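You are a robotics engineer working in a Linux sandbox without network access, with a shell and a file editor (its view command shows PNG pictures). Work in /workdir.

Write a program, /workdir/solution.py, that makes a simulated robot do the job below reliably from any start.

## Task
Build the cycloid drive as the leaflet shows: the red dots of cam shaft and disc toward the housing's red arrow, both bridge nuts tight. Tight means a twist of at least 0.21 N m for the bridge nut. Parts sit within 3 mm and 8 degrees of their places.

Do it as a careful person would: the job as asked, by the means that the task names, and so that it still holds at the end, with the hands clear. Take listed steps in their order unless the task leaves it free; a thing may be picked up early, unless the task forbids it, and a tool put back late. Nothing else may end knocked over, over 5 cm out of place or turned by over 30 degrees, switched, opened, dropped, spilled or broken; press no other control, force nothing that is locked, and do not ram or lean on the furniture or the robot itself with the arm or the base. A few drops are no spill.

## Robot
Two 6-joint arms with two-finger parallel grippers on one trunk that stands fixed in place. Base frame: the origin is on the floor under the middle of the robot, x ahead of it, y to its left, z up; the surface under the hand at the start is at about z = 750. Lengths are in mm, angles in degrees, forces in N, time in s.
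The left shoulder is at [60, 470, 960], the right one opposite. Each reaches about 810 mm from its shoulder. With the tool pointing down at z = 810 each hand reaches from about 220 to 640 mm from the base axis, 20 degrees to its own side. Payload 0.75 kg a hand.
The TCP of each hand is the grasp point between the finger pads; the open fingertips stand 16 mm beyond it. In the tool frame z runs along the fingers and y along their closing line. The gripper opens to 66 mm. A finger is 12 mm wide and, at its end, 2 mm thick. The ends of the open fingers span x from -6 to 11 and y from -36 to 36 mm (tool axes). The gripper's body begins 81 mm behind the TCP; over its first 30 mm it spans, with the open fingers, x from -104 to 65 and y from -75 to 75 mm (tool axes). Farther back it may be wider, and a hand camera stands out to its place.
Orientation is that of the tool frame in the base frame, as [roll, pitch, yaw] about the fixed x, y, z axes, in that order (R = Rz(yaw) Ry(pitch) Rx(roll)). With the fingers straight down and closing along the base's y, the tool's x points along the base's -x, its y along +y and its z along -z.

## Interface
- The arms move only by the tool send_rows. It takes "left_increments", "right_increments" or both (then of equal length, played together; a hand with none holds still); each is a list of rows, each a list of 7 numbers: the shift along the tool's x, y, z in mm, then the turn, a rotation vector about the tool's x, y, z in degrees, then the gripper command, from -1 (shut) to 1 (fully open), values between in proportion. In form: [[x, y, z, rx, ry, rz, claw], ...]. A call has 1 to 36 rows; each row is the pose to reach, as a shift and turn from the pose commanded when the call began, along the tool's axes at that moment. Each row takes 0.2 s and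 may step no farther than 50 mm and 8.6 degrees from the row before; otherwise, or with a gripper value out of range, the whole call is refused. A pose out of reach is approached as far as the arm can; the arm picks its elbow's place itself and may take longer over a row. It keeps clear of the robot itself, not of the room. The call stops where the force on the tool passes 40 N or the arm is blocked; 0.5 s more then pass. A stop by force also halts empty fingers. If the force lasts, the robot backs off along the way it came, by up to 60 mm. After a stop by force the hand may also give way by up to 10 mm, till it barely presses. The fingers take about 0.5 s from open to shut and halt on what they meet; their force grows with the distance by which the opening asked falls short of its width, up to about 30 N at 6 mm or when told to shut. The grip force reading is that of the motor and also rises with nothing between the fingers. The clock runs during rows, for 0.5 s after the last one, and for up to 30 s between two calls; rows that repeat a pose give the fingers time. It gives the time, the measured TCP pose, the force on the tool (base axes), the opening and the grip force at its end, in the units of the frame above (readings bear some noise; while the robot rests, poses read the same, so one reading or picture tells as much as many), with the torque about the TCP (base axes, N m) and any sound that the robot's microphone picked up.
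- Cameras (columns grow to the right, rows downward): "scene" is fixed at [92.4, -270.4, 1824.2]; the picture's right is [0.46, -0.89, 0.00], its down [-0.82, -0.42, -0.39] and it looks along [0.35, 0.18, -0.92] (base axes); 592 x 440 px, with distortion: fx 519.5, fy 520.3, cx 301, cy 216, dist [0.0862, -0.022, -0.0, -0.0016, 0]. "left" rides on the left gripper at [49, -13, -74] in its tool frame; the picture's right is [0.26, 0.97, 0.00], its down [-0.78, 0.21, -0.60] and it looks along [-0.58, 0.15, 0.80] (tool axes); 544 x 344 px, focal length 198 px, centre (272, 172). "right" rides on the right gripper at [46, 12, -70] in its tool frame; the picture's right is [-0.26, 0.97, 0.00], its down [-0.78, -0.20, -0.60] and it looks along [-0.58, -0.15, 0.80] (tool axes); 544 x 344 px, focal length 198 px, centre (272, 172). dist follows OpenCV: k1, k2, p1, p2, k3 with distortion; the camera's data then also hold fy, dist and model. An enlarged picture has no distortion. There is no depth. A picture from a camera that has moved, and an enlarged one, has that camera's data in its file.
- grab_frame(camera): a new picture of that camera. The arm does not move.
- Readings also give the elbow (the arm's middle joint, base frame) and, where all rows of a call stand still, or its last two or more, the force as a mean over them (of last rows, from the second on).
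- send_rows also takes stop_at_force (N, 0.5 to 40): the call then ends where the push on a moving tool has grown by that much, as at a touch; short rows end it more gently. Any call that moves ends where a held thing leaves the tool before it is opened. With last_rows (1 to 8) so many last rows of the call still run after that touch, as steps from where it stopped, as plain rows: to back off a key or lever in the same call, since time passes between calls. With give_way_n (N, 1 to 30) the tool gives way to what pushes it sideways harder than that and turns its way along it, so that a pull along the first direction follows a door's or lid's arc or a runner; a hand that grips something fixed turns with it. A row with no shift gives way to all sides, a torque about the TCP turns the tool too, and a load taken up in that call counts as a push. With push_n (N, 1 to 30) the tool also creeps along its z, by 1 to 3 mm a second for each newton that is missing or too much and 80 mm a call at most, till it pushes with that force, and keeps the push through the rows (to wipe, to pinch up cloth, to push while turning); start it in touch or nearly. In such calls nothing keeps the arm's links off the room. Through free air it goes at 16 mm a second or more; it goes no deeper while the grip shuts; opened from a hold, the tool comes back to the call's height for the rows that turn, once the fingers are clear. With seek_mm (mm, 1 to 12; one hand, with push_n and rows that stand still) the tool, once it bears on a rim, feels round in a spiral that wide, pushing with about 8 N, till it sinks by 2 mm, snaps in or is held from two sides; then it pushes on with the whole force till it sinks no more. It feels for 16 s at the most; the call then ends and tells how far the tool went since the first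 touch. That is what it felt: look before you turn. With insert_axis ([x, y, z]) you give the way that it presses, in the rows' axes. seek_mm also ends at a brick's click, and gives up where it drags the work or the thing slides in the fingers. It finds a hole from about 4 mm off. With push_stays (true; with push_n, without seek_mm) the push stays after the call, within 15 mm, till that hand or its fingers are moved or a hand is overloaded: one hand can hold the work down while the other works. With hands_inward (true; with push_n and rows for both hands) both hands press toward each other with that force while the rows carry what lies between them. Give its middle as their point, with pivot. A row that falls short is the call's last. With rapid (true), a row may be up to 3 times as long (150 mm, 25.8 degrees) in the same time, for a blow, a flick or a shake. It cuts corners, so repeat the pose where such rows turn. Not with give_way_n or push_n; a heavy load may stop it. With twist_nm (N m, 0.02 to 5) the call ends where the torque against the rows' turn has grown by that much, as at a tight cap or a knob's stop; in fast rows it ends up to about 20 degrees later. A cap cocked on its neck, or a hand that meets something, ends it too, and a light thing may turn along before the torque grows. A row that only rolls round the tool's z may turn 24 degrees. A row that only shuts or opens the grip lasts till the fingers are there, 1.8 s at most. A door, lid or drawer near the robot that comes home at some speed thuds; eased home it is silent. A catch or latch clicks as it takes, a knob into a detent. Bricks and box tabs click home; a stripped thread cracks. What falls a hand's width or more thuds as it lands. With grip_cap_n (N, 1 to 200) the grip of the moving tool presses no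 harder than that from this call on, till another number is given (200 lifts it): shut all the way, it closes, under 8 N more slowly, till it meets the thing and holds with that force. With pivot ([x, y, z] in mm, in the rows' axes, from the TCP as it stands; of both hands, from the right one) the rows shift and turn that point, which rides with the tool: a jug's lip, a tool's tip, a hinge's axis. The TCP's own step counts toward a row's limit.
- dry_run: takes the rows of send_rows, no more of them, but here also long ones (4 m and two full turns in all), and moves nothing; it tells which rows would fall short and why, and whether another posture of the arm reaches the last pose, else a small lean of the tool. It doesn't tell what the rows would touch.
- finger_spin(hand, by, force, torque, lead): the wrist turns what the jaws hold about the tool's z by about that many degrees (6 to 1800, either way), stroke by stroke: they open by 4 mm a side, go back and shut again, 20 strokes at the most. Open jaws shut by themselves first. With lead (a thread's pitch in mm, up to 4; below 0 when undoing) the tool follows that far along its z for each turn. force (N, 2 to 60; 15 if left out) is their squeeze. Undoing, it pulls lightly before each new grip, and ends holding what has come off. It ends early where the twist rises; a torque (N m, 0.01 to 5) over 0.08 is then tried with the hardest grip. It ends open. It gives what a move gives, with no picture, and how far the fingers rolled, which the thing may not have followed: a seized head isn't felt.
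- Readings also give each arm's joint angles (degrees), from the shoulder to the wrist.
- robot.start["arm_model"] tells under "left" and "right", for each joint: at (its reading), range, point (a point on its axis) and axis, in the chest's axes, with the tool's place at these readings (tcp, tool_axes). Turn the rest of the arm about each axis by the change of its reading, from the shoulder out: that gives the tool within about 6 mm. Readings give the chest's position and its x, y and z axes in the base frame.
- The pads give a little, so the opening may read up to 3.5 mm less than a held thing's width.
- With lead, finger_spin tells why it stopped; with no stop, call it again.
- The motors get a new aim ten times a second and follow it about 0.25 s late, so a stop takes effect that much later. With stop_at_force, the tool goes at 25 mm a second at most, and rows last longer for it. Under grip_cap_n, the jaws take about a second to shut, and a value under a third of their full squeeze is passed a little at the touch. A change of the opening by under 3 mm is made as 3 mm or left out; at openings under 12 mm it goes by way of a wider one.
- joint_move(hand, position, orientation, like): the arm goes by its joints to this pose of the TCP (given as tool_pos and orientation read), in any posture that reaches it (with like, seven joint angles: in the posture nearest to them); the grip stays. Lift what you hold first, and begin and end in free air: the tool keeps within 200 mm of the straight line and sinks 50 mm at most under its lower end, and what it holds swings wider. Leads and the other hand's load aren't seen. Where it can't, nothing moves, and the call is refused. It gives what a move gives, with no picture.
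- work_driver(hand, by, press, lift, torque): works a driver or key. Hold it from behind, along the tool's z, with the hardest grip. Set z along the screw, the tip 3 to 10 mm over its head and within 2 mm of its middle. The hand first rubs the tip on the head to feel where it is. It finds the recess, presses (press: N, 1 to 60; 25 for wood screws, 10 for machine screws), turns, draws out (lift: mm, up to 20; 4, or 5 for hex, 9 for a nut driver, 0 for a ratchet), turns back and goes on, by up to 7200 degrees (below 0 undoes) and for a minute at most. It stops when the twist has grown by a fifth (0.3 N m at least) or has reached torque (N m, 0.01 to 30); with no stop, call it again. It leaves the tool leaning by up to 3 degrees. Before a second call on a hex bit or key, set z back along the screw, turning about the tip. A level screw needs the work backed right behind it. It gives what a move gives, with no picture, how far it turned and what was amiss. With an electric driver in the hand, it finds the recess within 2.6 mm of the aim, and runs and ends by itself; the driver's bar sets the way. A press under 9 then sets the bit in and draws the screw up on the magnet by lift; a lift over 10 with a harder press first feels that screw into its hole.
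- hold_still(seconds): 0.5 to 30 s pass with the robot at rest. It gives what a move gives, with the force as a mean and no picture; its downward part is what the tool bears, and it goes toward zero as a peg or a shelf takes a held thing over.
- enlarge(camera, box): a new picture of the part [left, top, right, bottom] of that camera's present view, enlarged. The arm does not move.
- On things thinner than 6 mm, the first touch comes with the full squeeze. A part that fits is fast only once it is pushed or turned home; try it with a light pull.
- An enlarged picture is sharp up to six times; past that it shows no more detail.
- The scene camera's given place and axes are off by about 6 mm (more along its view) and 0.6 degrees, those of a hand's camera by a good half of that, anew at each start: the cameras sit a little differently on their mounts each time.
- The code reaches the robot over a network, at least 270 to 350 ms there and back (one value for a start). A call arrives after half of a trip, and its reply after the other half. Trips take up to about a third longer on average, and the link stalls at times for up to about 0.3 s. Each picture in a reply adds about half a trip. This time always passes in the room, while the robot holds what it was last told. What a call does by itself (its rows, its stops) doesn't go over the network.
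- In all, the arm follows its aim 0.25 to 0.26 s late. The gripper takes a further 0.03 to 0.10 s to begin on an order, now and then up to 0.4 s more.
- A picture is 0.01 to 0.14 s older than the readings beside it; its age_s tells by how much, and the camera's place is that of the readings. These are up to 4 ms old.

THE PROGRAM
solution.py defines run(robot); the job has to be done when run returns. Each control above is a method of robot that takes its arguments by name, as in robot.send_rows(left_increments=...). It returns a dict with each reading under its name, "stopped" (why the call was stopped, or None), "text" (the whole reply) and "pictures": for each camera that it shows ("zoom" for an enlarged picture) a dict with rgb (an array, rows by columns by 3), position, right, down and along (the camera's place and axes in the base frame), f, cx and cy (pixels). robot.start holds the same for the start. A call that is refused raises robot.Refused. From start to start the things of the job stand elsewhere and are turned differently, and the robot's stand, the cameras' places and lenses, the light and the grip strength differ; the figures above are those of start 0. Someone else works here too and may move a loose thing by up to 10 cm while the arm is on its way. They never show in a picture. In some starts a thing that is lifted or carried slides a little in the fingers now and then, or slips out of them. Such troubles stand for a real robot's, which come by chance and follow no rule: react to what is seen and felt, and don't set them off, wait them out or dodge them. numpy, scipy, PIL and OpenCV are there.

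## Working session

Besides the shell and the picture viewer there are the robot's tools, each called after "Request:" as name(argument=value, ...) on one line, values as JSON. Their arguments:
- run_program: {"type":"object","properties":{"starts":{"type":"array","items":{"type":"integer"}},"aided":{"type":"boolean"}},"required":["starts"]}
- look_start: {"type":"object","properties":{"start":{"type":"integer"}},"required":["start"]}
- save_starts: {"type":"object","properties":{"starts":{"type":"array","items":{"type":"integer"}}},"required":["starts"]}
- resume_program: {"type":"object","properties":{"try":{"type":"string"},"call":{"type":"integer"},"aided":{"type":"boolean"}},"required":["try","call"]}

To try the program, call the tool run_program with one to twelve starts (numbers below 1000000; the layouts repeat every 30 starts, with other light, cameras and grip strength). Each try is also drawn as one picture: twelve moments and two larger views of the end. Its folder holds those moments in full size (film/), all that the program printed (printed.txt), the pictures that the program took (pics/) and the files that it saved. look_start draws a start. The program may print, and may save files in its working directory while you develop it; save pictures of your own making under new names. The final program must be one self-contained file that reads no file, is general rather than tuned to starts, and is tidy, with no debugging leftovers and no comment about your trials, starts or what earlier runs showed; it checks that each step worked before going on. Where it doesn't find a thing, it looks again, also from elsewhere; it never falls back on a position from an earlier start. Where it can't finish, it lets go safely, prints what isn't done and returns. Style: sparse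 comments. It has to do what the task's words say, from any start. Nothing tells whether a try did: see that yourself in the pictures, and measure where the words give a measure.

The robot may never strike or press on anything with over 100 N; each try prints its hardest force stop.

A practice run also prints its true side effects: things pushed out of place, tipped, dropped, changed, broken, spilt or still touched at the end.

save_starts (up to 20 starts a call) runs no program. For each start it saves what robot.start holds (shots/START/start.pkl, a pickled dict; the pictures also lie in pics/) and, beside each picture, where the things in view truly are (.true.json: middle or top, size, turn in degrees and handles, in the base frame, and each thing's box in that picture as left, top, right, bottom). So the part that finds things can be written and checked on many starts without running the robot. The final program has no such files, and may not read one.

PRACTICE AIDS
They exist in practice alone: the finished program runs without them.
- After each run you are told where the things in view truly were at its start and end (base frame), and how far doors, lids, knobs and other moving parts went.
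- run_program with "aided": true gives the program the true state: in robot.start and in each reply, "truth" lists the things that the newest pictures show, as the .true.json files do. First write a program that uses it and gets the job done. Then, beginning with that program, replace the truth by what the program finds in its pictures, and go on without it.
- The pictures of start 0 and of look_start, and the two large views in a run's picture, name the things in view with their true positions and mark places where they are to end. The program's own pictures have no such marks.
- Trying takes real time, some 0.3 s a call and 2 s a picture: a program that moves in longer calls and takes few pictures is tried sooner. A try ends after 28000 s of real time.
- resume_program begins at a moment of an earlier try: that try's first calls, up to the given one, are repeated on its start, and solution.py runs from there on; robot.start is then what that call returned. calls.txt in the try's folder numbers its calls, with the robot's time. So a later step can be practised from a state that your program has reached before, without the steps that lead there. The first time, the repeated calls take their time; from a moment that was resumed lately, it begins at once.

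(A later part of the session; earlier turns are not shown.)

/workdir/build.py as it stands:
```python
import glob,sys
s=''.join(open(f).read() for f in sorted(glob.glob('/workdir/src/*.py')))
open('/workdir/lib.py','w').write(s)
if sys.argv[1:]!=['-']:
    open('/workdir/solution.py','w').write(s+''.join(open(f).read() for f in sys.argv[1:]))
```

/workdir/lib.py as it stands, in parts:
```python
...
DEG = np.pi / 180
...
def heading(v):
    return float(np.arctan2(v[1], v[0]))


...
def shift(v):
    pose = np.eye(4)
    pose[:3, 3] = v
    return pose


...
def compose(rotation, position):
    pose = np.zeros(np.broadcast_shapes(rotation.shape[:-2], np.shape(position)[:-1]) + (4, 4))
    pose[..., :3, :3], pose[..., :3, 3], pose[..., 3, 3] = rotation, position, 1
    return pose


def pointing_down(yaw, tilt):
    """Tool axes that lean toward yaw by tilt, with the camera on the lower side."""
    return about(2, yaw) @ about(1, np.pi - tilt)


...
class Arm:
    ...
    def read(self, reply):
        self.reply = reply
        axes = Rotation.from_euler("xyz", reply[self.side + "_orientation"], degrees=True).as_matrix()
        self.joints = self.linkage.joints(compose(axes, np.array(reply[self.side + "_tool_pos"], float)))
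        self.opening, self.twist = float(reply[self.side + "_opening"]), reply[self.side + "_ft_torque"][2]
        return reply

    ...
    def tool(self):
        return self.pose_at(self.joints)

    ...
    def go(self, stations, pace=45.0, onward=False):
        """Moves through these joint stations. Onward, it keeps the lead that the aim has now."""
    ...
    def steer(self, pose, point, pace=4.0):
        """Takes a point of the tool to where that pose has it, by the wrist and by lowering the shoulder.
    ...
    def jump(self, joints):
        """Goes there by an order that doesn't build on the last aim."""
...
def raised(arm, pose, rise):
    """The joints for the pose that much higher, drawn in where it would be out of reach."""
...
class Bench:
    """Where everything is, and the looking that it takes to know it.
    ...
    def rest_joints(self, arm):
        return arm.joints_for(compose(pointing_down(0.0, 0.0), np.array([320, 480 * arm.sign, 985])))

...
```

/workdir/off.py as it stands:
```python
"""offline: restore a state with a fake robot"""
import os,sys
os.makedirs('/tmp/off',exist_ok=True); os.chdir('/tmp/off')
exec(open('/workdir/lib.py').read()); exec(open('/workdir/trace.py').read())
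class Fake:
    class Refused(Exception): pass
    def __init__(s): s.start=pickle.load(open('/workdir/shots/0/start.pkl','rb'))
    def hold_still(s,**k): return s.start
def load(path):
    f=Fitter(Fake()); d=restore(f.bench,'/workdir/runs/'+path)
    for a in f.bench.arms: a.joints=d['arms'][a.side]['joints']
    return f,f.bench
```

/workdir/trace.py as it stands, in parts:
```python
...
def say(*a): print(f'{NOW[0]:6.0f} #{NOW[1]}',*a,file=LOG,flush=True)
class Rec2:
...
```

```bash
cd /workdir && cat g2.py; echo ------; cat g3.py; echo ------; cat g4.py; echo -----; cat g1.py; echo ----; cat montage.py; ls; df -h . | tail -1
```

```text
exec(open('/workdir/off.py').read())
from PIL import Image as PI
cases=pickle.load(open('/workdir/inhand.pkl','rb'))
def mkview(c,gapw=1.0):
    K=KINDS[c['kind']]
    return View(Image(np.array(PI.open(c['file']).convert('RGB'))),c['f'],c['c'],c['mount'],[(finger_solids(K.width+gapw),inverse(c['mount']))])
def fit_held(load,view,pen=0.025):
    kind,pad=load.kind,np.array([PAD_X,0,TIP-4])
    view=view.coarse(load.middle,kind.detail); small=view.coarse(load.middle,4.0)
    offsets=lattice(np.arange(-16,17)/2,(-0.4,0,0.4),np.arange(-10,29)/2)
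    unlikely=((offsets/[1,0.4,0.8])**2).sum(1); found=[]
    for pitch in np.sinh(np.arange(-12,13)/4)*3*DEG:
        pose=shift(pad)@turn(Y*pitch)@shift(-pad)@load.pose
        points,normals,_=small.contour(kind.shape,pose)
        if len(points)<12: continue
        thin=slice(None,None,len(points)//120+1)
        scores=small.scan(points[thin],normals[thin],offsets)-pen*np.log1p(unlikely+(pitch/(1.5*DEG))**2)
        found.append((scores.max(),shift(offsets[scores.argmax()])@pose))
    firm=np.diag(np.array([0.4,0.3,0.3,1*DEG,1*DEG,2*DEG])**-2.)
    found=sorted(found,key=lambda i:-i[0])[:3]
    fits=[Fit(view,kind.shape,p,p,firm,(),(0.8,0.5,0.3)) for _,p in found]
    if not fits: return Fit(view,kind.shape,load.pose,load.pose,firm),0
    k=int(np.argmax([f.score+s for f,(s,_) in zip(fits,found)]))
    return fits[k],found[k][0]
if __name__=='__main__':
  R=[]; t0=time.time(); ims=[]; labs=[]
  for c in cases:
    K=KINDS[c['kind']]; v=mkview(c); fit,s=fit_held(Thing(K,c['prior']),v)
    d=np.r_[carry(fit.pose,Z*K.level)-carry(c['prior'],Z*K.level),gap(c['prior'],fit.pose)[3:]/DEG]
    foot=fit.pose[:3,3]-c['old'][:3,3]
    r=[]
    for pert in (shift(np.array([0,0,-5.])),shift(np.array([3,0,-2.]))@shift(Z*12)@turn(Y*10*DEG)@shift(-Z*12)):
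        f2,_=fit_held(Thing(K,pert@c['prior']),v); r.append(norm((f2.pose[:3,3]-fit.pose[:3,3])[:2]))
    if K is PIN: R.append(np.r_[d,fit.score,s,r])
    if K is not PIN or norm(foot)>1.2 or fit.score<0.65 or norm(d[:3])>1.5 or max(r)>1.2:
        print(c['run'],c['call'],K.name,d.round(1),'sc %.2f %.2f old %.2f'%(fit.score,s,c['sc']),foot.round(1),np.round(r,1))
        if K is PIN and (norm(foot)>1.2 or norm(d[:3])>1.5):
            im=np.clip(255*(v.rgb/230.)**.6,0,255).astype(np.uint8)
            for u in v.project(v.contour(K.shape,fit.pose)[0]): cv2.circle(im,tuple(int(round(a*16)) for a in u),8,(0,255,0),-1,cv2.LINE_AA,4)
            ims.append(im[40:320,150:400]); labs.append(f"{c['run']} {c['call']}")
  print(np.percentile(R,[0,10,25,50,75,90,100],axis=0),(time.time()-t0)/len(cases)/3)
  sys.path.insert(0,'/workdir'); from montage import montage; montage(ims[:15],5,'/workdir/v/m.png',1,labs)
------
exec(open('/workdir/off.py').read())
import re,glob,json
from PIL import Image as PI
sys.path.insert(0,'/workdir'); from montage import montage
def views_of(run,b,lo,hi):
    zooms=sorted(f for f in glob.glob(run+'/pics/*.png') if not f.split('/')[-1].startswith('000')); out=[]; n=0
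    for l in open(run+'/calls.txt'):
        w=l.split()
        if w and w[0].isdigit() and w[-1] in('enlarge','grab_frame'):
            n+=1
            if lo<int(w[0])<=hi:
                f=zooms[n-1]; c=json.load(open(f[:-3]+'json')); lp=lens_pose(c)
                arm=min(b.arms,key=lambda a:abs(a.linkage.joints(lp@inverse(a.given_mount))[0]/DEG+15*a.sign)+1e3*np.isnan(a.linkage.joints(lp@inverse(a.given_mount))).any()+norm(lp[:3,3]-a.linkage.shoulder)/3)
                j=arm.linkage.joints(lp@inverse(arm.given_mount))
                out.append(View(Image(np.array(PI.open(f).convert('RGB'))),c['f'],(c['cx']-.5,c['cy']-.5),arm.pose_at(j)@arm.mount,[(finger_solids(66),inverse(arm.mount))]))
    return out
def survey_views(run):
    f,b=load(run+'/'+sorted(os.listdir('/workdir/runs/'+run),key=lambda s:(not s.startswith('state_f'),len(s),s))[0])
    L=open('/workdir/runs/'+run+'/trace.txt').read()
    lo=int(re.findall(r'#(\d+)   calibrate_arm',L)[-1]); hi=int(re.search(r'#(\d+)   sweep',L).group(1))
    return b,views_of('/workdir/runs/'+run,b,lo,hi)
def crops(views,p,r=30):
    out=[]
    for v in views:
        if v.shows(p[None],border=10)[0]:
            u=v.project(p[None])[0]; h=int(r*v.scale(p)); im=cv2.getRectSubPix(v.rgb,(2*h,2*h),tuple(map(float,u)))
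            out.append(cv2.resize(im,(200,200),interpolation=cv2.INTER_CUBIC))
    return out
if __name__=='__main__':
    ims=[];labs=[]
    for run,ps in (('024_start5',[(314,262,756)]),('024_start2',[(274,174,756),(506,302,759)]),('024_start0',[(321,97,756),(489,285,756)]),('024_start10',[(207,258,756),(210,137,756)]),('024_start1',[(339,375,756),(471,77,759)])):
        b,views=survey_views(run)
        for p in ps:
            c=crops(views,np.array(p,float))[:4]; ims+=c; labs+=[f'{run[4:]} {p}']*len(c)
    montage(ims,7,'/workdir/v/m.png',0.9,labs)
------
exec(open('/workdir/g3.py').read().split("if __name__")[0])
for run,ps,kind in (('024_start5',[(314,262,756)],PIN),('024_start2',[(274,174,756)],PIN),('024_start0',[(321,97,756),(489,285,756)],PIN),('024_start10',[(207,258,756),(210,137,756)],PIN),('024_start1',[(471,77,759)],SHAFT)):
    b,views=survey_views(run); ground=b.ground(); step=float(np.clip(kind.span/28,1.8,3.5))
    points=ground_points(*WORKSPACE,step); points[:,2]=ground.height(points); points=points[points[:,2]<759]
    known=[t for t in b.things() if t.kind is not kind]; others=[t.body for t in known]
    t0=time.time(); G=[(s,p,v,k) for v in views for k,(s,p) in enumerate(candidates(kind,v,points,step,40))]; G.sort(key=lambda g:-g[0])
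    print(run,len(views),len(G),round(time.time()-t0,1),'top',np.round([g[0] for g in G[:100:10]],2))
    for p in ps:
        for r,(s,pose,v,k) in enumerate(G):
            m=carry(pose,kind.middle)
            if norm(m-p)<9:
                th=Thing(kind,pose,2.5,8*DEG); sc=[]
                for view in [v]+sorted((w for w in views if w is not v),key=lambda w:-w.scale(th.middle)):
                    if len(sc)<4 and view.shows(th.corners[::5],others).mean()>0.6: sc.append(sharpen(th,view,others,4 if sc else 2,(1.0,0.3*DEG)).score)
                print('  ',p,'rank',r,'in view',k,round(s,2),(m-p).round(1),round(lean(pose)/DEG),round(heading(pose[:3,2])/DEG),'->',np.round(sc,2),(th.middle-p).round(1),round(lean(th.pose)/DEG),'px/mm',round(v.scale(m),1))
-----
"""collect in-hand pictures with priors"""
exec(open('/workdir/off.py').read())
import re,glob,json
from PIL import Image as PI
def nums(s): return np.array([float(v) for v in s.split()])
def pic_index(run):
    idx={}; n=0
    for l in open(run+'/calls.txt'):
        w=l.split()
        if w and w[0].isdigit() and w[-1] in('enlarge','grab_frame'): n+=1; idx[int(w[0])]=n
    return idx
if __name__=='__main__':
  cases=[]
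  for run in sorted(glob.glob('/workdir/runs/024_*')):
    zooms=sorted(f for f in glob.glob(run+'/pics/*.png') if not f.split('/')[-1].startswith('000'))
    idx=pic_index(run); st=pickle.load(open(sorted(glob.glob(run+'/state_f*'))[0],'rb'))
    L=open(run+'/trace.txt').read().split('\n'); side=None; first=False
    for i,l in enumerate(L):
        m=re.search(r'  grip (left|right) (.*?) \[.*op([\d.]+)',l)
        if m: side,kind,op=m.group(1),m.group(2),float(m.group(3)); first=True; gl=l
        m=re.search(r'#(\d+)   see inspect .* k(\d+) sc ([\d.]+) .* d \[(.*)\]',l)
        if m and first:
            first=False; j=i
            while 'see inspect' in L[j+1]: j+=1
            m2=re.search(r'inspect (True|False) \[(.*?)\] \[(.*?)\]',L[j+1])
            if not m2: continue
            d=nums(re.search(r' d \[(.*)\]',L[j]).group(1))*U; K=KINDS[kind]
            p,ax=nums(m2.group(2)),unit(nums(m2.group(3)))
            x=unit(np.cross(Y,ax)); pose=compose(np.c_[x,np.cross(ax,x),ax],p-ax*K.level); prior=nudge(pose,-d)
            f=zooms[idx[int(m.group(1))]-1]; c=json.load(open(f[:-3]+'json')); a=st['arms'][side]
            cases.append(dict(run=run[-7:],call=int(m.group(1)),kind=kind,op=op,prior=prior,old=pose,sc=float(m.group(3)),file=f,f=c['f'],c=(c['cx']-.5,c['cy']-.5),mount=nudge(a['given_mount'],a['errors'][12:]),lens=c,side=side))
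  pickle.dump(cases,open('/workdir/inhand.pkl','wb'))
  from collections import Counter; print(Counter(c['kind'] for c in cases))
  P=[c for c in cases if c['kind']=='ring pin']
  D=np.array([np.r_[carry(c['old'],Z*13)-carry(c['prior'],Z*13),gap(c['prior'],c['old'])[3:]/DEG,c['sc']] for c in P])
  print(np.percentile(D,[0,10,25,50,75,90,100],axis=0))
----
import sys, numpy as np
from PIL import Image, ImageDraw
def montage(files, cols, out, scale=1.0, labels=None):
    ims=[Image.open(f).convert('RGB') if isinstance(f,str) else Image.fromarray(f) for f in files]
    ims=[i.resize((int(i.width*scale),int(i.height*scale)),Image.LANCZOS) if scale!=1 else i for i in ims]
    w=max(i.width for i in ims);h=max(i.height for i in ims)
    rows=(len(ims)+cols-1)//cols
    M=Image.new('RGB',(w*cols,h*rows))
    d=ImageDraw.Draw(M)
    for k,i in enumerate(ims):
        M.paste(i,((k%cols)*w,(k//cols)*h))
        d.text(((k%cols)*w+3,(k//cols)*h+3),str(labels[k] if labels else k),fill=(255,255,0))
    M.save(out)
if __name__=='__main__':
    montage(sys.argv[4:],int(sys.argv[2]),sys.argv[1],float(sys.argv[3]),[f.split('/')[-1] for f in sys.argv[4:]])
__pycache__
an1.py
an2.py
an3.py
an4.py
build.py
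c1.py
c2.py
c3.py
cal.pkl
cal8.pkl
cal9.pkl
d9.py
dev.py
e1.py
e2.py
e2a.txt
e2b.txt
e3.py
e4.py
e5.py
e6.py
e7.py
f1.py
f2.pkl
f2.py
f3.py
f4.py
g1.py
g2.py
g3.py
g4.py
inhand.pkl
kin.py
lib.py
m1.py
m2.py
m3.py
m4.py
mats30.pkl
metro.py
montage.py
off.py
pics
runs
sh1.py
shots
solution.py
src
src_bak1
start0
t1.py
t2.py
t3.py
t4.py
t5.py
t6.py
t7.py
t8.py
top.py
top.txt
trace.py
v
/dev/vda        252G  3.3G   78G   4% /
```

```bash
cd /workdir && grep -h ASTRAY runs/024_*/trace.txt | cut -c1-330 | head -40; ls runs | tr '\n' ' ' | cut -c1-3000
```

```text
002_start1 004_start0 005_start0 006_start0 006_start1 006_start2 007_start0 007_start1 007_start10 007_start11 007_start2 007_start3 007_start4 007_start5 007_start6 007_start7 007_start8 007_start9 008_start1 008_start22 009_start0 009_start1 009_start10 009_start11 009_start2 009_start3 009_start4 009_start5 009_start6 009_start7 009_start8 009_start9 010_start19 010_start4 011_start4 012_start4 013_start18 013_start4 014_start18 015_start18 016_start18 017_start18 018_start18 019_start18 020_start18 021_start18 022_start18 023_start18 024_start0 024_start1 024_start10 024_start11 024_start2 024_start3 024_start4 024_start5 024_start6 024_start7 024_start8 024_start9 025_start2 026_start2 027_start2 027_start3 
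```

```bash
cd /workdir && python3 - <<'E'
import json,glob
for s in range(30):
    fs=glob.glob(f'shots/{s}/pics/*scene*.true.json')
    if not fs: print(s,'none'); continue
    d=json.load(open(fs[0]))
    L=d if isinstance(d,list) else d.get('things',d)
    out=[]
    for t in L:
        if t.get('tilt',0)>5: out.append((t['name'][-9:],[round(v) for v in t['centre']],t['yaw'],t['tilt']))
    print(s,out)
print(L[0])
E
```

```text
0 [('ring pin', [317, 99, 756], 90.0, 90), ('ring pin', [485, 287, 756], -41.0, 90), ('onze bush', [321, 23, 764], 68.0, 21), ('obed disc', [440, -310, 767], 47.0, 11)]
1 [('ring pin', [335, 377, 756], -5.0, 90), ('cam shaft', [468, 79, 759], -175.0, 90), ('obed disc', [338, -241, 767], -135.0, 10)]
2 [('ring pin', [269, 173, 756], -151.0, 90), ('cam shaft', [502, 301, 759], -3.0, 90), ('onze bush', [526, 14, 764], -154.0, 21)]
3 [('ring pin', [315, 337, 756], -97.0, 90), ('ring pin', [373, 378, 756], -3.0, 90), ('onze bush', [576, 366, 764], -94.0, 21), ('obed disc', [402, -207, 766], 160.0, 8)]
4 [('onze bush', [571, 108, 764], -8.0, 21), ('obed disc', [319, -276, 766], -178.0, 9)]
5 [('ring pin', [310, 263, 756], -93.0, 90), ('ridge nut', [417, 419, 759], -65.0, 11)]
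6 [('onze bush', [421, 58, 764], 117.0, 20), ('obed disc', [385, -296, 767], -177.0, 10)]
7 []
8 [('onze bush', [493, 13, 765], 143.0, 28)]
9 [('onze bush', [608, 58, 764], -9.0, 20)]
10 [('ring pin', [212, 257, 756], -87.0, 90), ('ring pin', [214, 135, 756], -87.0, 90)]
11 [('ring pin', [212, 236, 756], -91.0, 90)]
12 [('ring pin', [324, 323, 756], -180.0, 90), ('ridge nut', [416, 319, 759], -91.0, 10)]
13 [('cam shaft', [500, 132, 759], 130.0, 90), ('obed disc', [327, -307, 766], 166.0, 9)]
14 [('ring pin', [258, 139, 756], -89.0, 90), ('ring pin', [267, 262, 756], 90.0, 90), ('ridge nut', [271, 210, 759], 46.0, 10)]
15 [('ring pin', [317, 338, 756], 0.0, 90), ('onze bush', [369, 59, 764], 30.0, 21)]
16 [('ring pin', [316, 328, 756], -16.0, 90)]
17 []
18 []
19 [('ring pin', [263, 263, 756], -93.0, 90)]
20 [('ridge nut', [288, 269, 759], 3.0, 10)]
21 [('ring pin', [257, 374, 756], 15.0, 90), ('ring pin', [348, 374, 756], -9.0, 90), ('onze bush', [381, 113, 765], -111.0, 30), ('ridge nut', [395, 369, 759], -93.0, 10)]
22 [('ring pin', [389, 387, 756], -171.0, 90), ('obed disc', [301, -219, 766], -88.0, 9)]
23 [('onze bush', [317, 313, 764], -100.0, 19), ('ridge nut', [441, 420, 759], -10.0, 10)]
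24 [('onze bush', [477, 208, 765], -84.0, 28), ('obed disc', [229, -336, 766], -83.0, 9)]
25 [('ring pin', [289, 427, 756], 4.0, 90), ('ring pin', [258, 347, 756], 91.0, 90), ('onze bush', [399, 156, 764], 128.0, 18), ('obed disc', [303, -184, 768], 59.0, 11)]
26 [('ring pin', [421, 423, 756], -2.0, 90), ('ring pin', [497, 426, 756], 179.0, 90), ('ring pin', [258, 368, 756], 90.0, 90), ('obed disc', [359, -157, 766], 121.0, 8)]
27 [('ring pin', [262, 246, 756], -90.0, 90), ('cam shaft', [552, 32, 759], -89.0, 90), ('onze bush', [533, 192, 764], -110.0, 19)]
28 [('ring pin', [265, 385, 756], 161.0, 90), ('cam shaft', [516, 231, 759], -91.0, 90), ('onze bush', [482, 329, 764], 77.0, 21), ('obed disc', [243, -244, 766], 176.0, 9)]
29 [('ring pin', [463, 379, 756], 4.0, 90), ('ring pin', [387, 373, 756], 0.0, 90), ('onze bush', [528, 253, 765], -97.0, 26)]
{'name': 'drive housing', 'centre': [375.0, -87.0, 786.0], 'size': [170.0, 132.0, 71.0], 'yaw': -18.0, 'tilt': 0, 'foot_top_z': [750.0, 821.0], 'box': [260, 209, 354, 262]}
```

```bash
cd /workdir && grep -h ASTRAY runs/02[567]_*/trace.txt | cut -c1-600 | head; python3 - <<'E'
import pickle,glob
for f in glob.glob('/workdir/runs/027*/logs.pkl'):
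    L=pickle.load(open(f,'rb'))
    print(f); print(L[-1][5][:1500])
E
grep -h "  twist " runs/024_start4/trace.txt runs/024_start11/trace.txt | cut -c1-100 | head -20
```

```text
   401 #207 ASTRAY left 16 from [ -5.  -5. 110.   0.  76.   3.] aim [-38.  39.  93.  30.  23. -47.] is [-44.  39.  92.  30.  24. -46.] rep [ 43.9  28.2   0.  103.6 -29.8  23.9  46.4] ["left joints allow a turn about the tool's z of: [220.0, -130.0]"]
   404 #209 ASTRAY left 8 from [-44.  39.  92.  30.  24. -46.] aim [-37.  41.  93.  33.  21. -50.] is [-44.  42.  93.  33.  22. -50.] rep [ 43.6  30.5   0.  103.8 -32.5  21.7  49.6] ["left joints allow a turn about the tool's z of: [220.0, -120.0]"]
   408 #210 ASTRAY left 18 from [-44.  42.  93.  33.  22. -50.] aim [-37.  45.  93.  65.  30. -79.] is [-44.  46.  93.  64.  31. -78.] rep [ 43.6  34.4   0.  104.  -63.8  30.6  77.9] ["left joints allow a turn about the tool's z of: [250.0, -90.0]"]
   410 #211 ASTRAY left 3 from [-44.  46.  93.  64.  31. -78.] aim [-37.  46.  93.  68.  30. -82.] is [-44.  46.  93.  67.  30. -81.] rep [ 43.6  35.2   0.  104.  -66.5  30.1  80.8] ["left joints allow a turn about the tool's z of: [250.0, -90.0]"]
   411 #212 ASTRAY left 3 from [-44.  46.  93.  67.  30. -81.] aim [-37.  46.  93.  68.  30. -82.] is [-44.  47.  93.  67.  30. -81.] rep [ 43.6  35.3   0.  103.9 -66.8  30.1  81.4] ["left joints allow a turn about the tool's z of: [250.0, -90.0]"]
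   330 #170 ASTRAY right 16 from [ 70. -21. 136.  -8.  61.  59.] aim [   0.  -28.  139.   10.   76. -119.] is [ 16. -26. 138.   6.  72. -78.] rep [ 16.5 -37.1   0.  149.6   5.6  72.2 -77.9] ["right hand out of reach, approached as far as the arm can: row 13 (row 13: the arm would meet the robot's body; short by 8.0 mm and 10.0 degrees)", "right joints allow a turn about the tool's z of: [130.0, 0.0]"]
/workdir/runs/027_start2/logs.pkl
time_s: 330.1
left_tool_pos: [313.7, 479.1, 986.6]
left_orientation: [179.5, -1.3, 179.3]
left_ft_force: [1.8, 0.3, 0.2]
left_ft_torque: [-0.02, -0.06, 0.03]
left_opening: 65.9
left_grasp_force: 0.1
left_joint angles: [-1.6, -17.0, 0.0, 122.1, -0.6, 76.3, -2.2]
left_elbow: [29.0, 469.0, 1264.1]
right_tool_pos: [177.5, -415.8, 922.5]
right_orientation: [174.3, 4.1, -87.8]
right_ft_force: [4.0, 1.6, -0.3]
right_ft_torque: [-0.04, -0.22, 0.02]
right_opening: 65.9
right_grasp_force: 0.3
right_joint angles: [16.5, -37.1, 0.0, 149.6, 5.6, 72.2, -77.9]
right_elbow: [-67.7, -507.7, 1235.0]
right hand out of reach, approached as far as the arm can: row 13 (row 13: the arm would meet the robot's body; short by 8.0 mm and 10.0 degrees)
right joints allow a turn about the tool's z of: [130.0, 0.0]
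chest position: [-0.1, 0.0, 960.1]
chest axes: [[1.0, 0.0, 0.0], [0.0, 1.0, 0.0], [0.0, 0.0, 1.0]]
  1526 #773   twist 1 0.29 1.0 F[-10. -16.   0.] op29.1
  1536 #777   twist 1 0.31 1.6 F[16. 17. -3.] op29.4
  1537 #778   twist 1 0.5 2.6 F[16. 16. -3.] op29.4
  1539 #779   twist 1 0.53 2.9 F[14. 15. -4.] op29.7
  1797 #911   twist 1 0.26 1.8 F[-3. -8. -0.] op29.1
  1798 #912   twist 1 0.4 2.6 F[-5. -9.  1.] op29.1
  1800 #913   twist 1 0.46 2.8 F[ -4. -11.   0.] op29.1
  1817 #925   twist 1 0.2 1.4 F[12. 12.  1.] op29.7
  1818 #926   twist 1 0.32 1.9 F[12. 12. -1.] op29.1
  1820 #927   twist 1 0.59 3.1 F[10. 10.  1.] op29.4
  1821 #928   twist 1 0.42 2.5 F[6. 5. 1.] op29.7
  1382 #693   twist 7
  1995 #998   twist 3 0.18 0.8 F[ 0. -2. -1.] op28.6
  1996 #999   twist 1 0.23 0.7 F[-3. -5. -3.] op28.6
  1997 #1000   twist 1 0.26 1.5 F[-4. -5.  1.] op28.6
  1998 #1001   twist 1 0.37 1.7 F[-3. -5.  1.] op28.6
  2000 #1002   twist 1 0.45 2.7 F[-6. -8. -2.] op28.6
  2297 #1154   twist 3 0.28 1.5 F[-1. -2. -3.] op29.2
  2298 #1155   twist 1 0.4 2.2 F[ 2.  2. -0.] op29.2
  2299 #1156   twist 1 0.48 2.8 F[ 2.  3. -0.] op29.2
```

```bash
cd /workdir && grep -h "  grip .*ring pin" runs/024_*/trace.txt | cut -c1-170 | awk 'NR%2==0' | head -60; sed -n '/STATE f/,$p' runs/024_start6/trace.txt | head -50 | cut -c1-170
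```

```text
   459 #233   grip left ring pin [367. 191. 771.] lean 0 tilt 21 [-0.62 -0.03  0.33 -0.39  0.58 -0.5 ] F[ 1. -1.  7.] op10.4
   564 #282   grip right ring pin [382. -22. 763.] lean 0 tilt 0 [ 0.8  -0.33  4.38  0.51 -0.43  0.09] F[5. 5. 4.] op10.4
   368 #181   grip left ring pin [382. 287. 771.] lean 0 tilt 0 [-0.98 -0.23  0.06  0.44 -2.94 -0.29] F[ 1. -0.  5.] op10.4
   446 #219   grip left ring pin [420. 317. 771.] lean 0 tilt 0 [-1.45 -0.54 -0.86  0.04 -3.03 -0.04] F[-3.  1.  4.] op10.4
   543 #266   grip left ring pin [301. 309. 771.] lean 0 tilt 0 [ 0.8  -0.27 -0.67  0.36 -3.7  -0.18] F[-2.  1.  3.] op10.7
   621 #303   grip left ring pin [301. 371. 763.] lean 0 tilt 7 [-0.36 -0.32 -0.49  0.29 -3.29  0.04] F[1. 0. 3.] op10.7
   698 #338   grip left ring pin [372. 200. 771.] lean 0 tilt 7 [ 0.06 -0.68 -0.66  0.22 -2.8  -0.19] F[1. 0. 4.] op10.4
   364 #178   grip left ring pin [423. 268. 771.] lean 0 tilt 7 [-0.55 -0.14 -0.08 -0.21  0.15 -0.37] F[-0.  0.  4.] op10.4
   559 #275   grip left ring pin [412. 310. 771.] lean 0 tilt 7 [ 0.32  0.51  0.11  0.16 -0.39  0.11] F[ 1. -1.  6.] op10.4
   649 #318   grip left ring pin [254. 137. 771.] lean 0 tilt 14 [-0.74 -0.45 -1.18 -0.34 -0.1  -0.37] F[-2.  3.  3.] op10.4
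   736 #357   grip left ring pin [207. 258. 756.] lean 90 tilt 52 None F[-0. -0.  3.] op27.7
   386 #187   grip left ring pin [329. 184. 771.] lean 0 tilt 0 [ 1.37 -1.54  1.78 -0.96 -1.05 -0.06] F[-4.  4.  2.] op10.5
   471 #230   grip left ring pin [414. 144. 771.] lean 0 tilt 7 [-1.33  1.57 -0.46 -0.55 -0.03  0.52] F[1. 1. 2.] op10.5
   561 #276   grip left ring pin [323. 283. 771.] lean 0 tilt 14 [ 0.46 -0.53 -0.24 -0.44 -0.43  0.2 ] F[-2.  0.  5.] op10.5
   662 #324   grip left ring pin [248. 144. 771.] lean 0 tilt 21 [ 0.65 -0.34 -1.03 -0.37 -0.39 -0.02] F[-1.  3.  2.] op10.5
  1198 #603   grip right ring pin [352.  99. 771.] lean 0 tilt 14 [-0.85 -0.92 -4.48 -0.19  0.11  0.16] F[ -7. -13.   2.] op10.5
   409 #210   grip left ring pin [493. 193. 771.] lean 0 tilt 30 [  2.91   3.85   1.44 -10.94   8.59   0.15] F[-0. -0.  3.] op10.5
   420 #210   grip left ring pin [526. 209. 771.] lean 0 tilt 0 [ 0.22 -0.89  2.08 -0.18  0.    0.1 ] F[ 4. -2.  5.] op10.5
   539 #272   grip left ring pin [337. 209. 771.] lean 0 tilt 7 [-1.25  0.9  -0.68  0.46  0.11 -0.08] F[0. 0. 3.] op10.5
   610 #308   grip left ring pin [460. 323. 771.] lean 0 tilt 14 [ 0.12  0.54 -0.81  0.21 -0.08  0.  ] F[0. 1. 4.] op10.5
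   684 #345   grip left ring pin [367. 383. 756.] lean 90 tilt 52 [-0.87 -0.01  0.09 -0.01  0.69 -0.08] F[ 1. -2.  5.] op10.5
  1595 #877   grip left ring pin [309. 344. 756.] lean 90 tilt 90 [-0.87  0.5  -0.17  0.15 -0.06 -0.1 ] F[-3.  0.  2.] op10.5
  1870 #1036   grip right ring pin [350.  59. 756.] lean 90 tilt 45 [-0.12 -0.45  0.06 -1.34 -1.57 -0.19] F[-2. -4.  4.] op10.2
   332 #167   grip left ring pin [496. 220. 771.] lean 0 tilt 0 [-0.38  0.1   1.35 -0.06  0.1   0.24] F[ 3. -2.  4.] op10.4
   403 #204   grip left ring pin [329. 214. 771.] lean 0 tilt 0 [ 0.16  0.22 -0.98 -0.21  0.02  0.31] F[-1.  2.  4.] op10.6
   477 #243   grip left ring pin [488. 252. 771.] lean 0 tilt 0 [-0.59  0.59 -1.24  0.09  0.12  0.35] F[-0.  0.  4.] op10.4
   542 #278   grip left ring pin [419. 186. 771.] lean 0 tilt 7 [-0.92  0.3  -1.27 -0.13 -0.08  0.02] F[-6.  5.  2.] op10.4
   620 #317   grip left ring pin [545. 355. 771.] lean 0 tilt 7 [-0.96 -0.05  2.88 -0.07  0.39 -0.06] F[ 1. -0.  2.] op10.6
   400 #193   grip left ring pin [503. 349. 771.] lean 0 tilt 0 [ 0.64  0.24  1.08 -0.28 -0.09 -0.  ] F[-5.  2.  1.] op10.7
   491 #239   grip left ring pin [375. 378. 771.] lean 0 tilt 0 [ 1.32  0.24 -0.87  0.06 -0.73  0.04] F[-1.  0.  3.] op10.8
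   575 #280   grip left ring pin [540. 423. 763.] lean 0 tilt 7 [-0.58 -0.11  1.67 -0.41  0.14 -0.13] F[2. 0. 1.] op10.6
   689 #336   grip left ring pin [556. 350. 771.] lean 0 tilt 7 [-1.02 -0.08 -0.51 -0.22  0.17  0.13] F[ 1. -0.  4.] op10.8
   307 #157   grip left ring pin [376. 323. 763.] lean 0 tilt 21 None F[ 1. -1.  3.] op27.7
   421 #217   grip left ring pin [601. 236. 771.] lean 0 tilt 30 [-0.04 -0.09 -1.39 -0.2   0.4   0.14] F[-1. -0.  4.] op10.6
   519 #265   grip right ring pin [413. 150. 771.] lean 0 tilt 38 [-0.47  0.45  1.17 -0.05  0.12  0.08] F[ -7. -11.   4.] op10.6
   590 #298   grip right ring pin [386. 176. 771.] lean 0 tilt 45 [ 0.46  0.39  2.53  0.01 -0.36 -0.09] F[ 0. -0.  4.] op10.6
   661 #334   grip left ring pin [507. 319. 763.] lean 0 tilt 14 [-0.52  0.99 -1.35  0.12  0.4   0.3 ] F[1. 1. 6.] op10.6
   746 #371   grip left ring pin [477. 138. 771.] lean 0 tilt 14 [ 0.75 -0.19  1.25 -0.12 -0.5  -0.12] F[-5.  4.  2.] op10.6
   860 #427   grip left ring pin [406. 208. 771.] lean 0 tilt 14 [-0.33 -0.19 -1.86 -0.15  0.26 -0.07] F[-3.  2.  2.] op10.6
   363 #181   grip left ring pin [303. 194. 771.] lean 0 tilt 14 [-0.89  0.38 -0.26 -0.28  0.19 -0.22] F[ 0. -0.  2.] op10.4
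   456 #230   grip right ring pin [288. 156. 771.] lean 0 tilt 21 [ 0.73  1.48  4.2   0.36 -0.12  0.18] F[2. 6. 4.] op10.6
   352 #180   grip left ring pin [461. 273. 763.] lean 0 tilt 21 [ 0.21  0.97 -0.1   0.48 -0.05 -0.03] F[-0.  0.  3.] op10.4
   393 #190   grip right ring pin [430. -10. 763.] lean 0 tilt 7 [ 0.78  0.78  3.27 -0.   -0.32 -0.19] F[-1. -1.  2.] op10.4
   471 #227   grip right ring pin [400.  30. 763.] lean 0 tilt 7 [-0.85 -1.12 -1.08 -0.2  -0.13  0.3 ] F[-3. -4.  5.] op10.4
   570 #275   grip right ring pin [402.  28. 763.] lean 0 tilt 7 [ 0.7   0.29  2.93  0.35 -0.74  0.12] F[-8. -9.  2.] op10.6
   648 #311   grip right ring pin [400.  29. 763.] lean 0 tilt 7 [-1.39 -0.86  2.57 -0.12  0.03 -0.08] F[-3. -4.  2.] op10.4
   724 #347   grip right ring pin [401.  30. 763.] lean 0 tilt 7 [ 0.24 -0.92  3.59 -0.05 -0.4   0.08] F[-5. -8.  1.] op10.6
   233 #135 STATE f135
   269 #138   see grip ring pin k0 sc 0.82 sh 1.00 d [-0.06 -0.26 -2.09  0.13  0.15 -0.  ]
   273 #140   steer [ 1.03 -0.59  1.16] F[-2.  0.  4.] op28.1
   274 #141   steer [ 0.22 -0.12 -0.74] F[-2.  1.  3.] op28.1
   276 #142   grip left ring pin [601. 298. 771.] lean 0 tilt 21 [ 0.   -0.52 -1.05  0.08  0.02 -0.54] F[-4.  2.  4.] op10.6
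   276 #142   best_stop left seat [445. -56. 768.] 0
   281 #144   see inspect ring pin k1 sc 0.87 sh 0.66 d [ 0.34  0.15 -0.53  0.16  0.02 -0.11]
   281 #144   inspect True [ 3.9   0.19 15.8 ] [-0.36  0.   -0.93]
   281 #145   see sight_housing housing k2 sc 0.88 sh 0.65 d [-0.38  0.75 -0.17 -0.02  0.04 -0.03]
   286 #147   steer [-0.31 -0.34  0.17] F[ 1. -2.  3.] op10.6
   287 #148   steer [ 1.24 -1.65  3.49] F[-8. 10.  2.] op10.6
   288 #149   steer [0.28 0.41 2.49] F[1. 0. 2.] op10.6
   290 #150   steer [-0.46  0.64 -4.54] F[-4.  5.  5.] op10.6
   296 #151   wiggle F[-5.  5.  2.] op10.6
   296 #151   enter True 8 [-0.81 -0.4   1.15  0.36 -0.46]
   298 #152   press True [-0.23 -1.33  0.    0.46  0.27] F[ 2. -4.  7.] op10.6
   298 #152   insert True F[ 2. -4.  7.] op10.6
   301 #155   see measure ring pin k3 sc 0.79 sh 0.74 d [-0.13 -0.54  0.12 -0.24  0.04 -0.  ]
   301 #155   measure True ring pin yaw 150.3 
   301 #155 STATE f155
   307 #157   see grip ring pin k4 sc 0.32 sh 1.00 d [0. 0. 0. 0. 0. 0.]
   307 #157   grip left ring pin [376. 323. 763.] lean 0 tilt 21 None F[ 1. -1.  3.] op27.7
   307 #157 STATE f157
   337 #177   sweep 10 views
   337 #177   collect ring pin [(386, 176, 771, 0, 0.71), (413, 150, 771, 0, 0.7), (507, 319, 763, 0, 0.68), (477, 138, 771, 0, 0.67), (566, 289, 771, 0, 0.65), (601, 236
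   337 #177   search_near ring pin [376.06 323.11 763.  ]
   343 #179   see grip ring pin k5 sc 0.72 sh 1.00 d [ 0.63 -0.69 -1.02 -0.74 -1.67  0.02]
   346 #181   steer [ 0.19 -0.16 -0.69] F[0. 0. 3.] op27.7
   348 #182   steer [0.2  0.22 0.52] F[ 1. -0.  3.] op27.7
   349 #183   grip left ring pin [376. 323. 763.] lean 0 tilt 21 [ 0.24 -0.17  0.03 -0.37 -0.08 -0.34] F[ 0. -1.  5.] op10.6
   349 #183   best_stop left seat [429. -81. 768.] 0
   358 #186   see inspect ring pin k6 sc 0.89 sh 0.74 d [ 0.32  0.14 -0.06  0.08  1.61  0.05]
   358 #186   inspect True [ 2.95  0.16 15.01] [ 0.34  0.01 -0.94]
   358 #187   see sight_housing housing k7 sc 0.86 sh 0.64 d [ 0.48 -0.94  0.07 -0.05  0.03  0.02]
   363 #189   steer [-0.3   0.3  -0.81] F[-10.  15.   1.] op10.6
   365 #190   steer [1.47 0.48 1.21] F[-7.  9.  1.] op10.6
   366 #191   steer [ 1.27 -0.46  5.44] F[  6. -10.  -1.] op10.6
   368 #192   steer [-1.26 -0.3   0.85] F[-9. 14.  0.] op10.6
   369 #193   steer [ 0.36 -0.12 -1.02] F[-10.  15.   1.] op10.6
   371 #194   steer [-2.71  2.13 -4.99] F[-3.  4.  4.] op10.6
   377 #195   wiggle F[-6.  9.  4.] op10.6
   377 #195   enter False 8 [ 3.89 -3.25  8.46  0.92  0.06]
   380 #197   see inspect ring pin k8 sc 0.89 sh 0.73 d [ 0.03  0.08 -0.08 -0.17 -0.02 -0.11]
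   380 #197   inspect True [ 2.98  0.2  14.93] [ 0.34  0.   -0.94]
   380 #198   see sight_housing housing k9 sc 0.85 sh 0.62 d [-0.29 -0.05  0.15 -0.02  0.06 -0.01]
   385 #200   steer [-0.13 -0.99  0.76] F[ 1. -2.  3.] op10.6
   386 #201   steer [-0.32 -0.79 -0.84] F[-0.  2.  3.] op10.6
   388 #202   steer [ 0.91 -0.83  3.56] F[-10.  15.   1.] op10.6
   389 #203   steer [ 1.27 -0.61  8.6 ] F[-0.  2.  1.] op10.6
   390 #204   steer [ 0.86 -0.55  7.55] F[-9. 12.  0.] op10.6
```

```bash
cd /workdir && cat > t9.py <<'E'
def run(robot):
    R=Rec2(robot); b=Bench(R); a=b.arms[0]
    for arm in b.arms: arm.jump(b.rest_joints(arm))
    def show(tag):
        say(f'{tag:8s}',(a.joints/DEG).round(2),'aim-j',((a.aim-a.joints)/DEG).round(2),a.tool[:3,3].round(1),'F',np.array(a.reply['left_ft_force']).round(0),a.reply['left_ft_torque'])
    for p,tilt in (((429,-81,870),21),((400,-20,870),14),((400,200,870),0)):
      p=np.array(p,float); tool=compose(pointing_down(heading(p-a.linkage.shoulder),tilt*DEG),p)
      for rep in range(3):
        a.go([raised(a,tool,60)],30); show('over')
        a.go([raised(a,tool,22)],12); show('22')
        for rise in (16,12,11.3,10.6,10,9.5):
            m=a.steer(shift(Z*rise)@tool,Z*20); show(str(rise))
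            if rep==1:
                for k in range(2): a.read(R.hold_still(seconds=1.0)); show(' hold')
E
python3 build.py trace.py t9.py
```

```text
(no output)
```

Request:
run_program(starts=[6], aided=true)

```text
start 6: the program ran to its end; ended at 188 s after 110 calls; force stops 0; side effects: none; picture: runs/028_start6/film.png
truly, at the start (base frame, mm): drive housing middle [476.0, -89.0, 786.0], turned -101.0 degrees; ring pin middle [601.0, 300.0, 771.0], turned -31.0 degrees; ring pin middle [506.0, 320.0, 763.0], turned -14.0 degrees; ring pin middle [414.0, 151.0, 771.0], turned -132.0 degrees; ring pin middle [478.0, 139.0, 771.0], turned -21.0 degrees; ring pin middle [386.0, 177.0, 771.0], turned -99.0 degrees; ring pin middle [407.0, 209.0, 771.0], turned 176.0 degrees; ring pin middle [602.0, 237.0, 771.0], turned 102.0 degrees; ring pin middle [376.0, 323.0, 763.0], turned -173.0 degrees; ring pin middle [566.0, 290.0, 771.0], turned -128.0 degrees; cam shaft middle [606.0, 111.0, 786.0], turned -171.0 degrees; bronze bush middle [421.0, 58.0, 764.0], turned 117.0 degrees; lobed disc middle [385.0, -296.0, 767.0], turned -177.0 degrees; output flange middle [439.0, -404.0, 779.0], turned 157.0 degrees; bridge plate middle [580.0, -403.0, 770.0], turned -89.0 degrees; bridge nut middle [386.0, 277.0, 765.0], turned 153.0 degrees
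truly, at the end (base frame, mm): drive housing middle [476.0, -89.0, 786.0], turned -101.0 degrees; ring pin middle [601.0, 300.0, 771.0], turned -31.0 degrees; ring pin middle [506.0, 320.0, 763.0], turned -14.0 degrees; ring pin middle [414.0, 151.0, 771.0], turned -132.0 degrees; ring pin middle [478.0, 139.0, 771.0], turned -21.0 degrees; ring pin middle [386.0, 177.0, 771.0], turned -99.0 degrees; ring pin middle [407.0, 209.0, 771.0], turned 176.0 degrees; ring pin middle [602.0, 237.0, 771.0], turned 102.0 degrees; ring pin middle [376.0, 323.0, 763.0], turned -173.0 degrees; ring pin middle [566.0, 290.0, 771.0], turned -128.0 degrees; cam shaft middle [606.0, 111.0, 786.0], turned -171.0 degrees; bronze bush middle [421.0, 58.0, 764.0], turned 117.0 degrees; lobed disc middle [385.0, -296.0, 767.0], turned -177.0 degrees; output flange middle [439.0, -404.0, 779.0], turned 157.0 degrees; bridge plate middle [580.0, -403.0, 770.0], turned -89.0 degrees; bridge nut middle [386.0, 277.0, 765.0], turned 153.0 degrees
```

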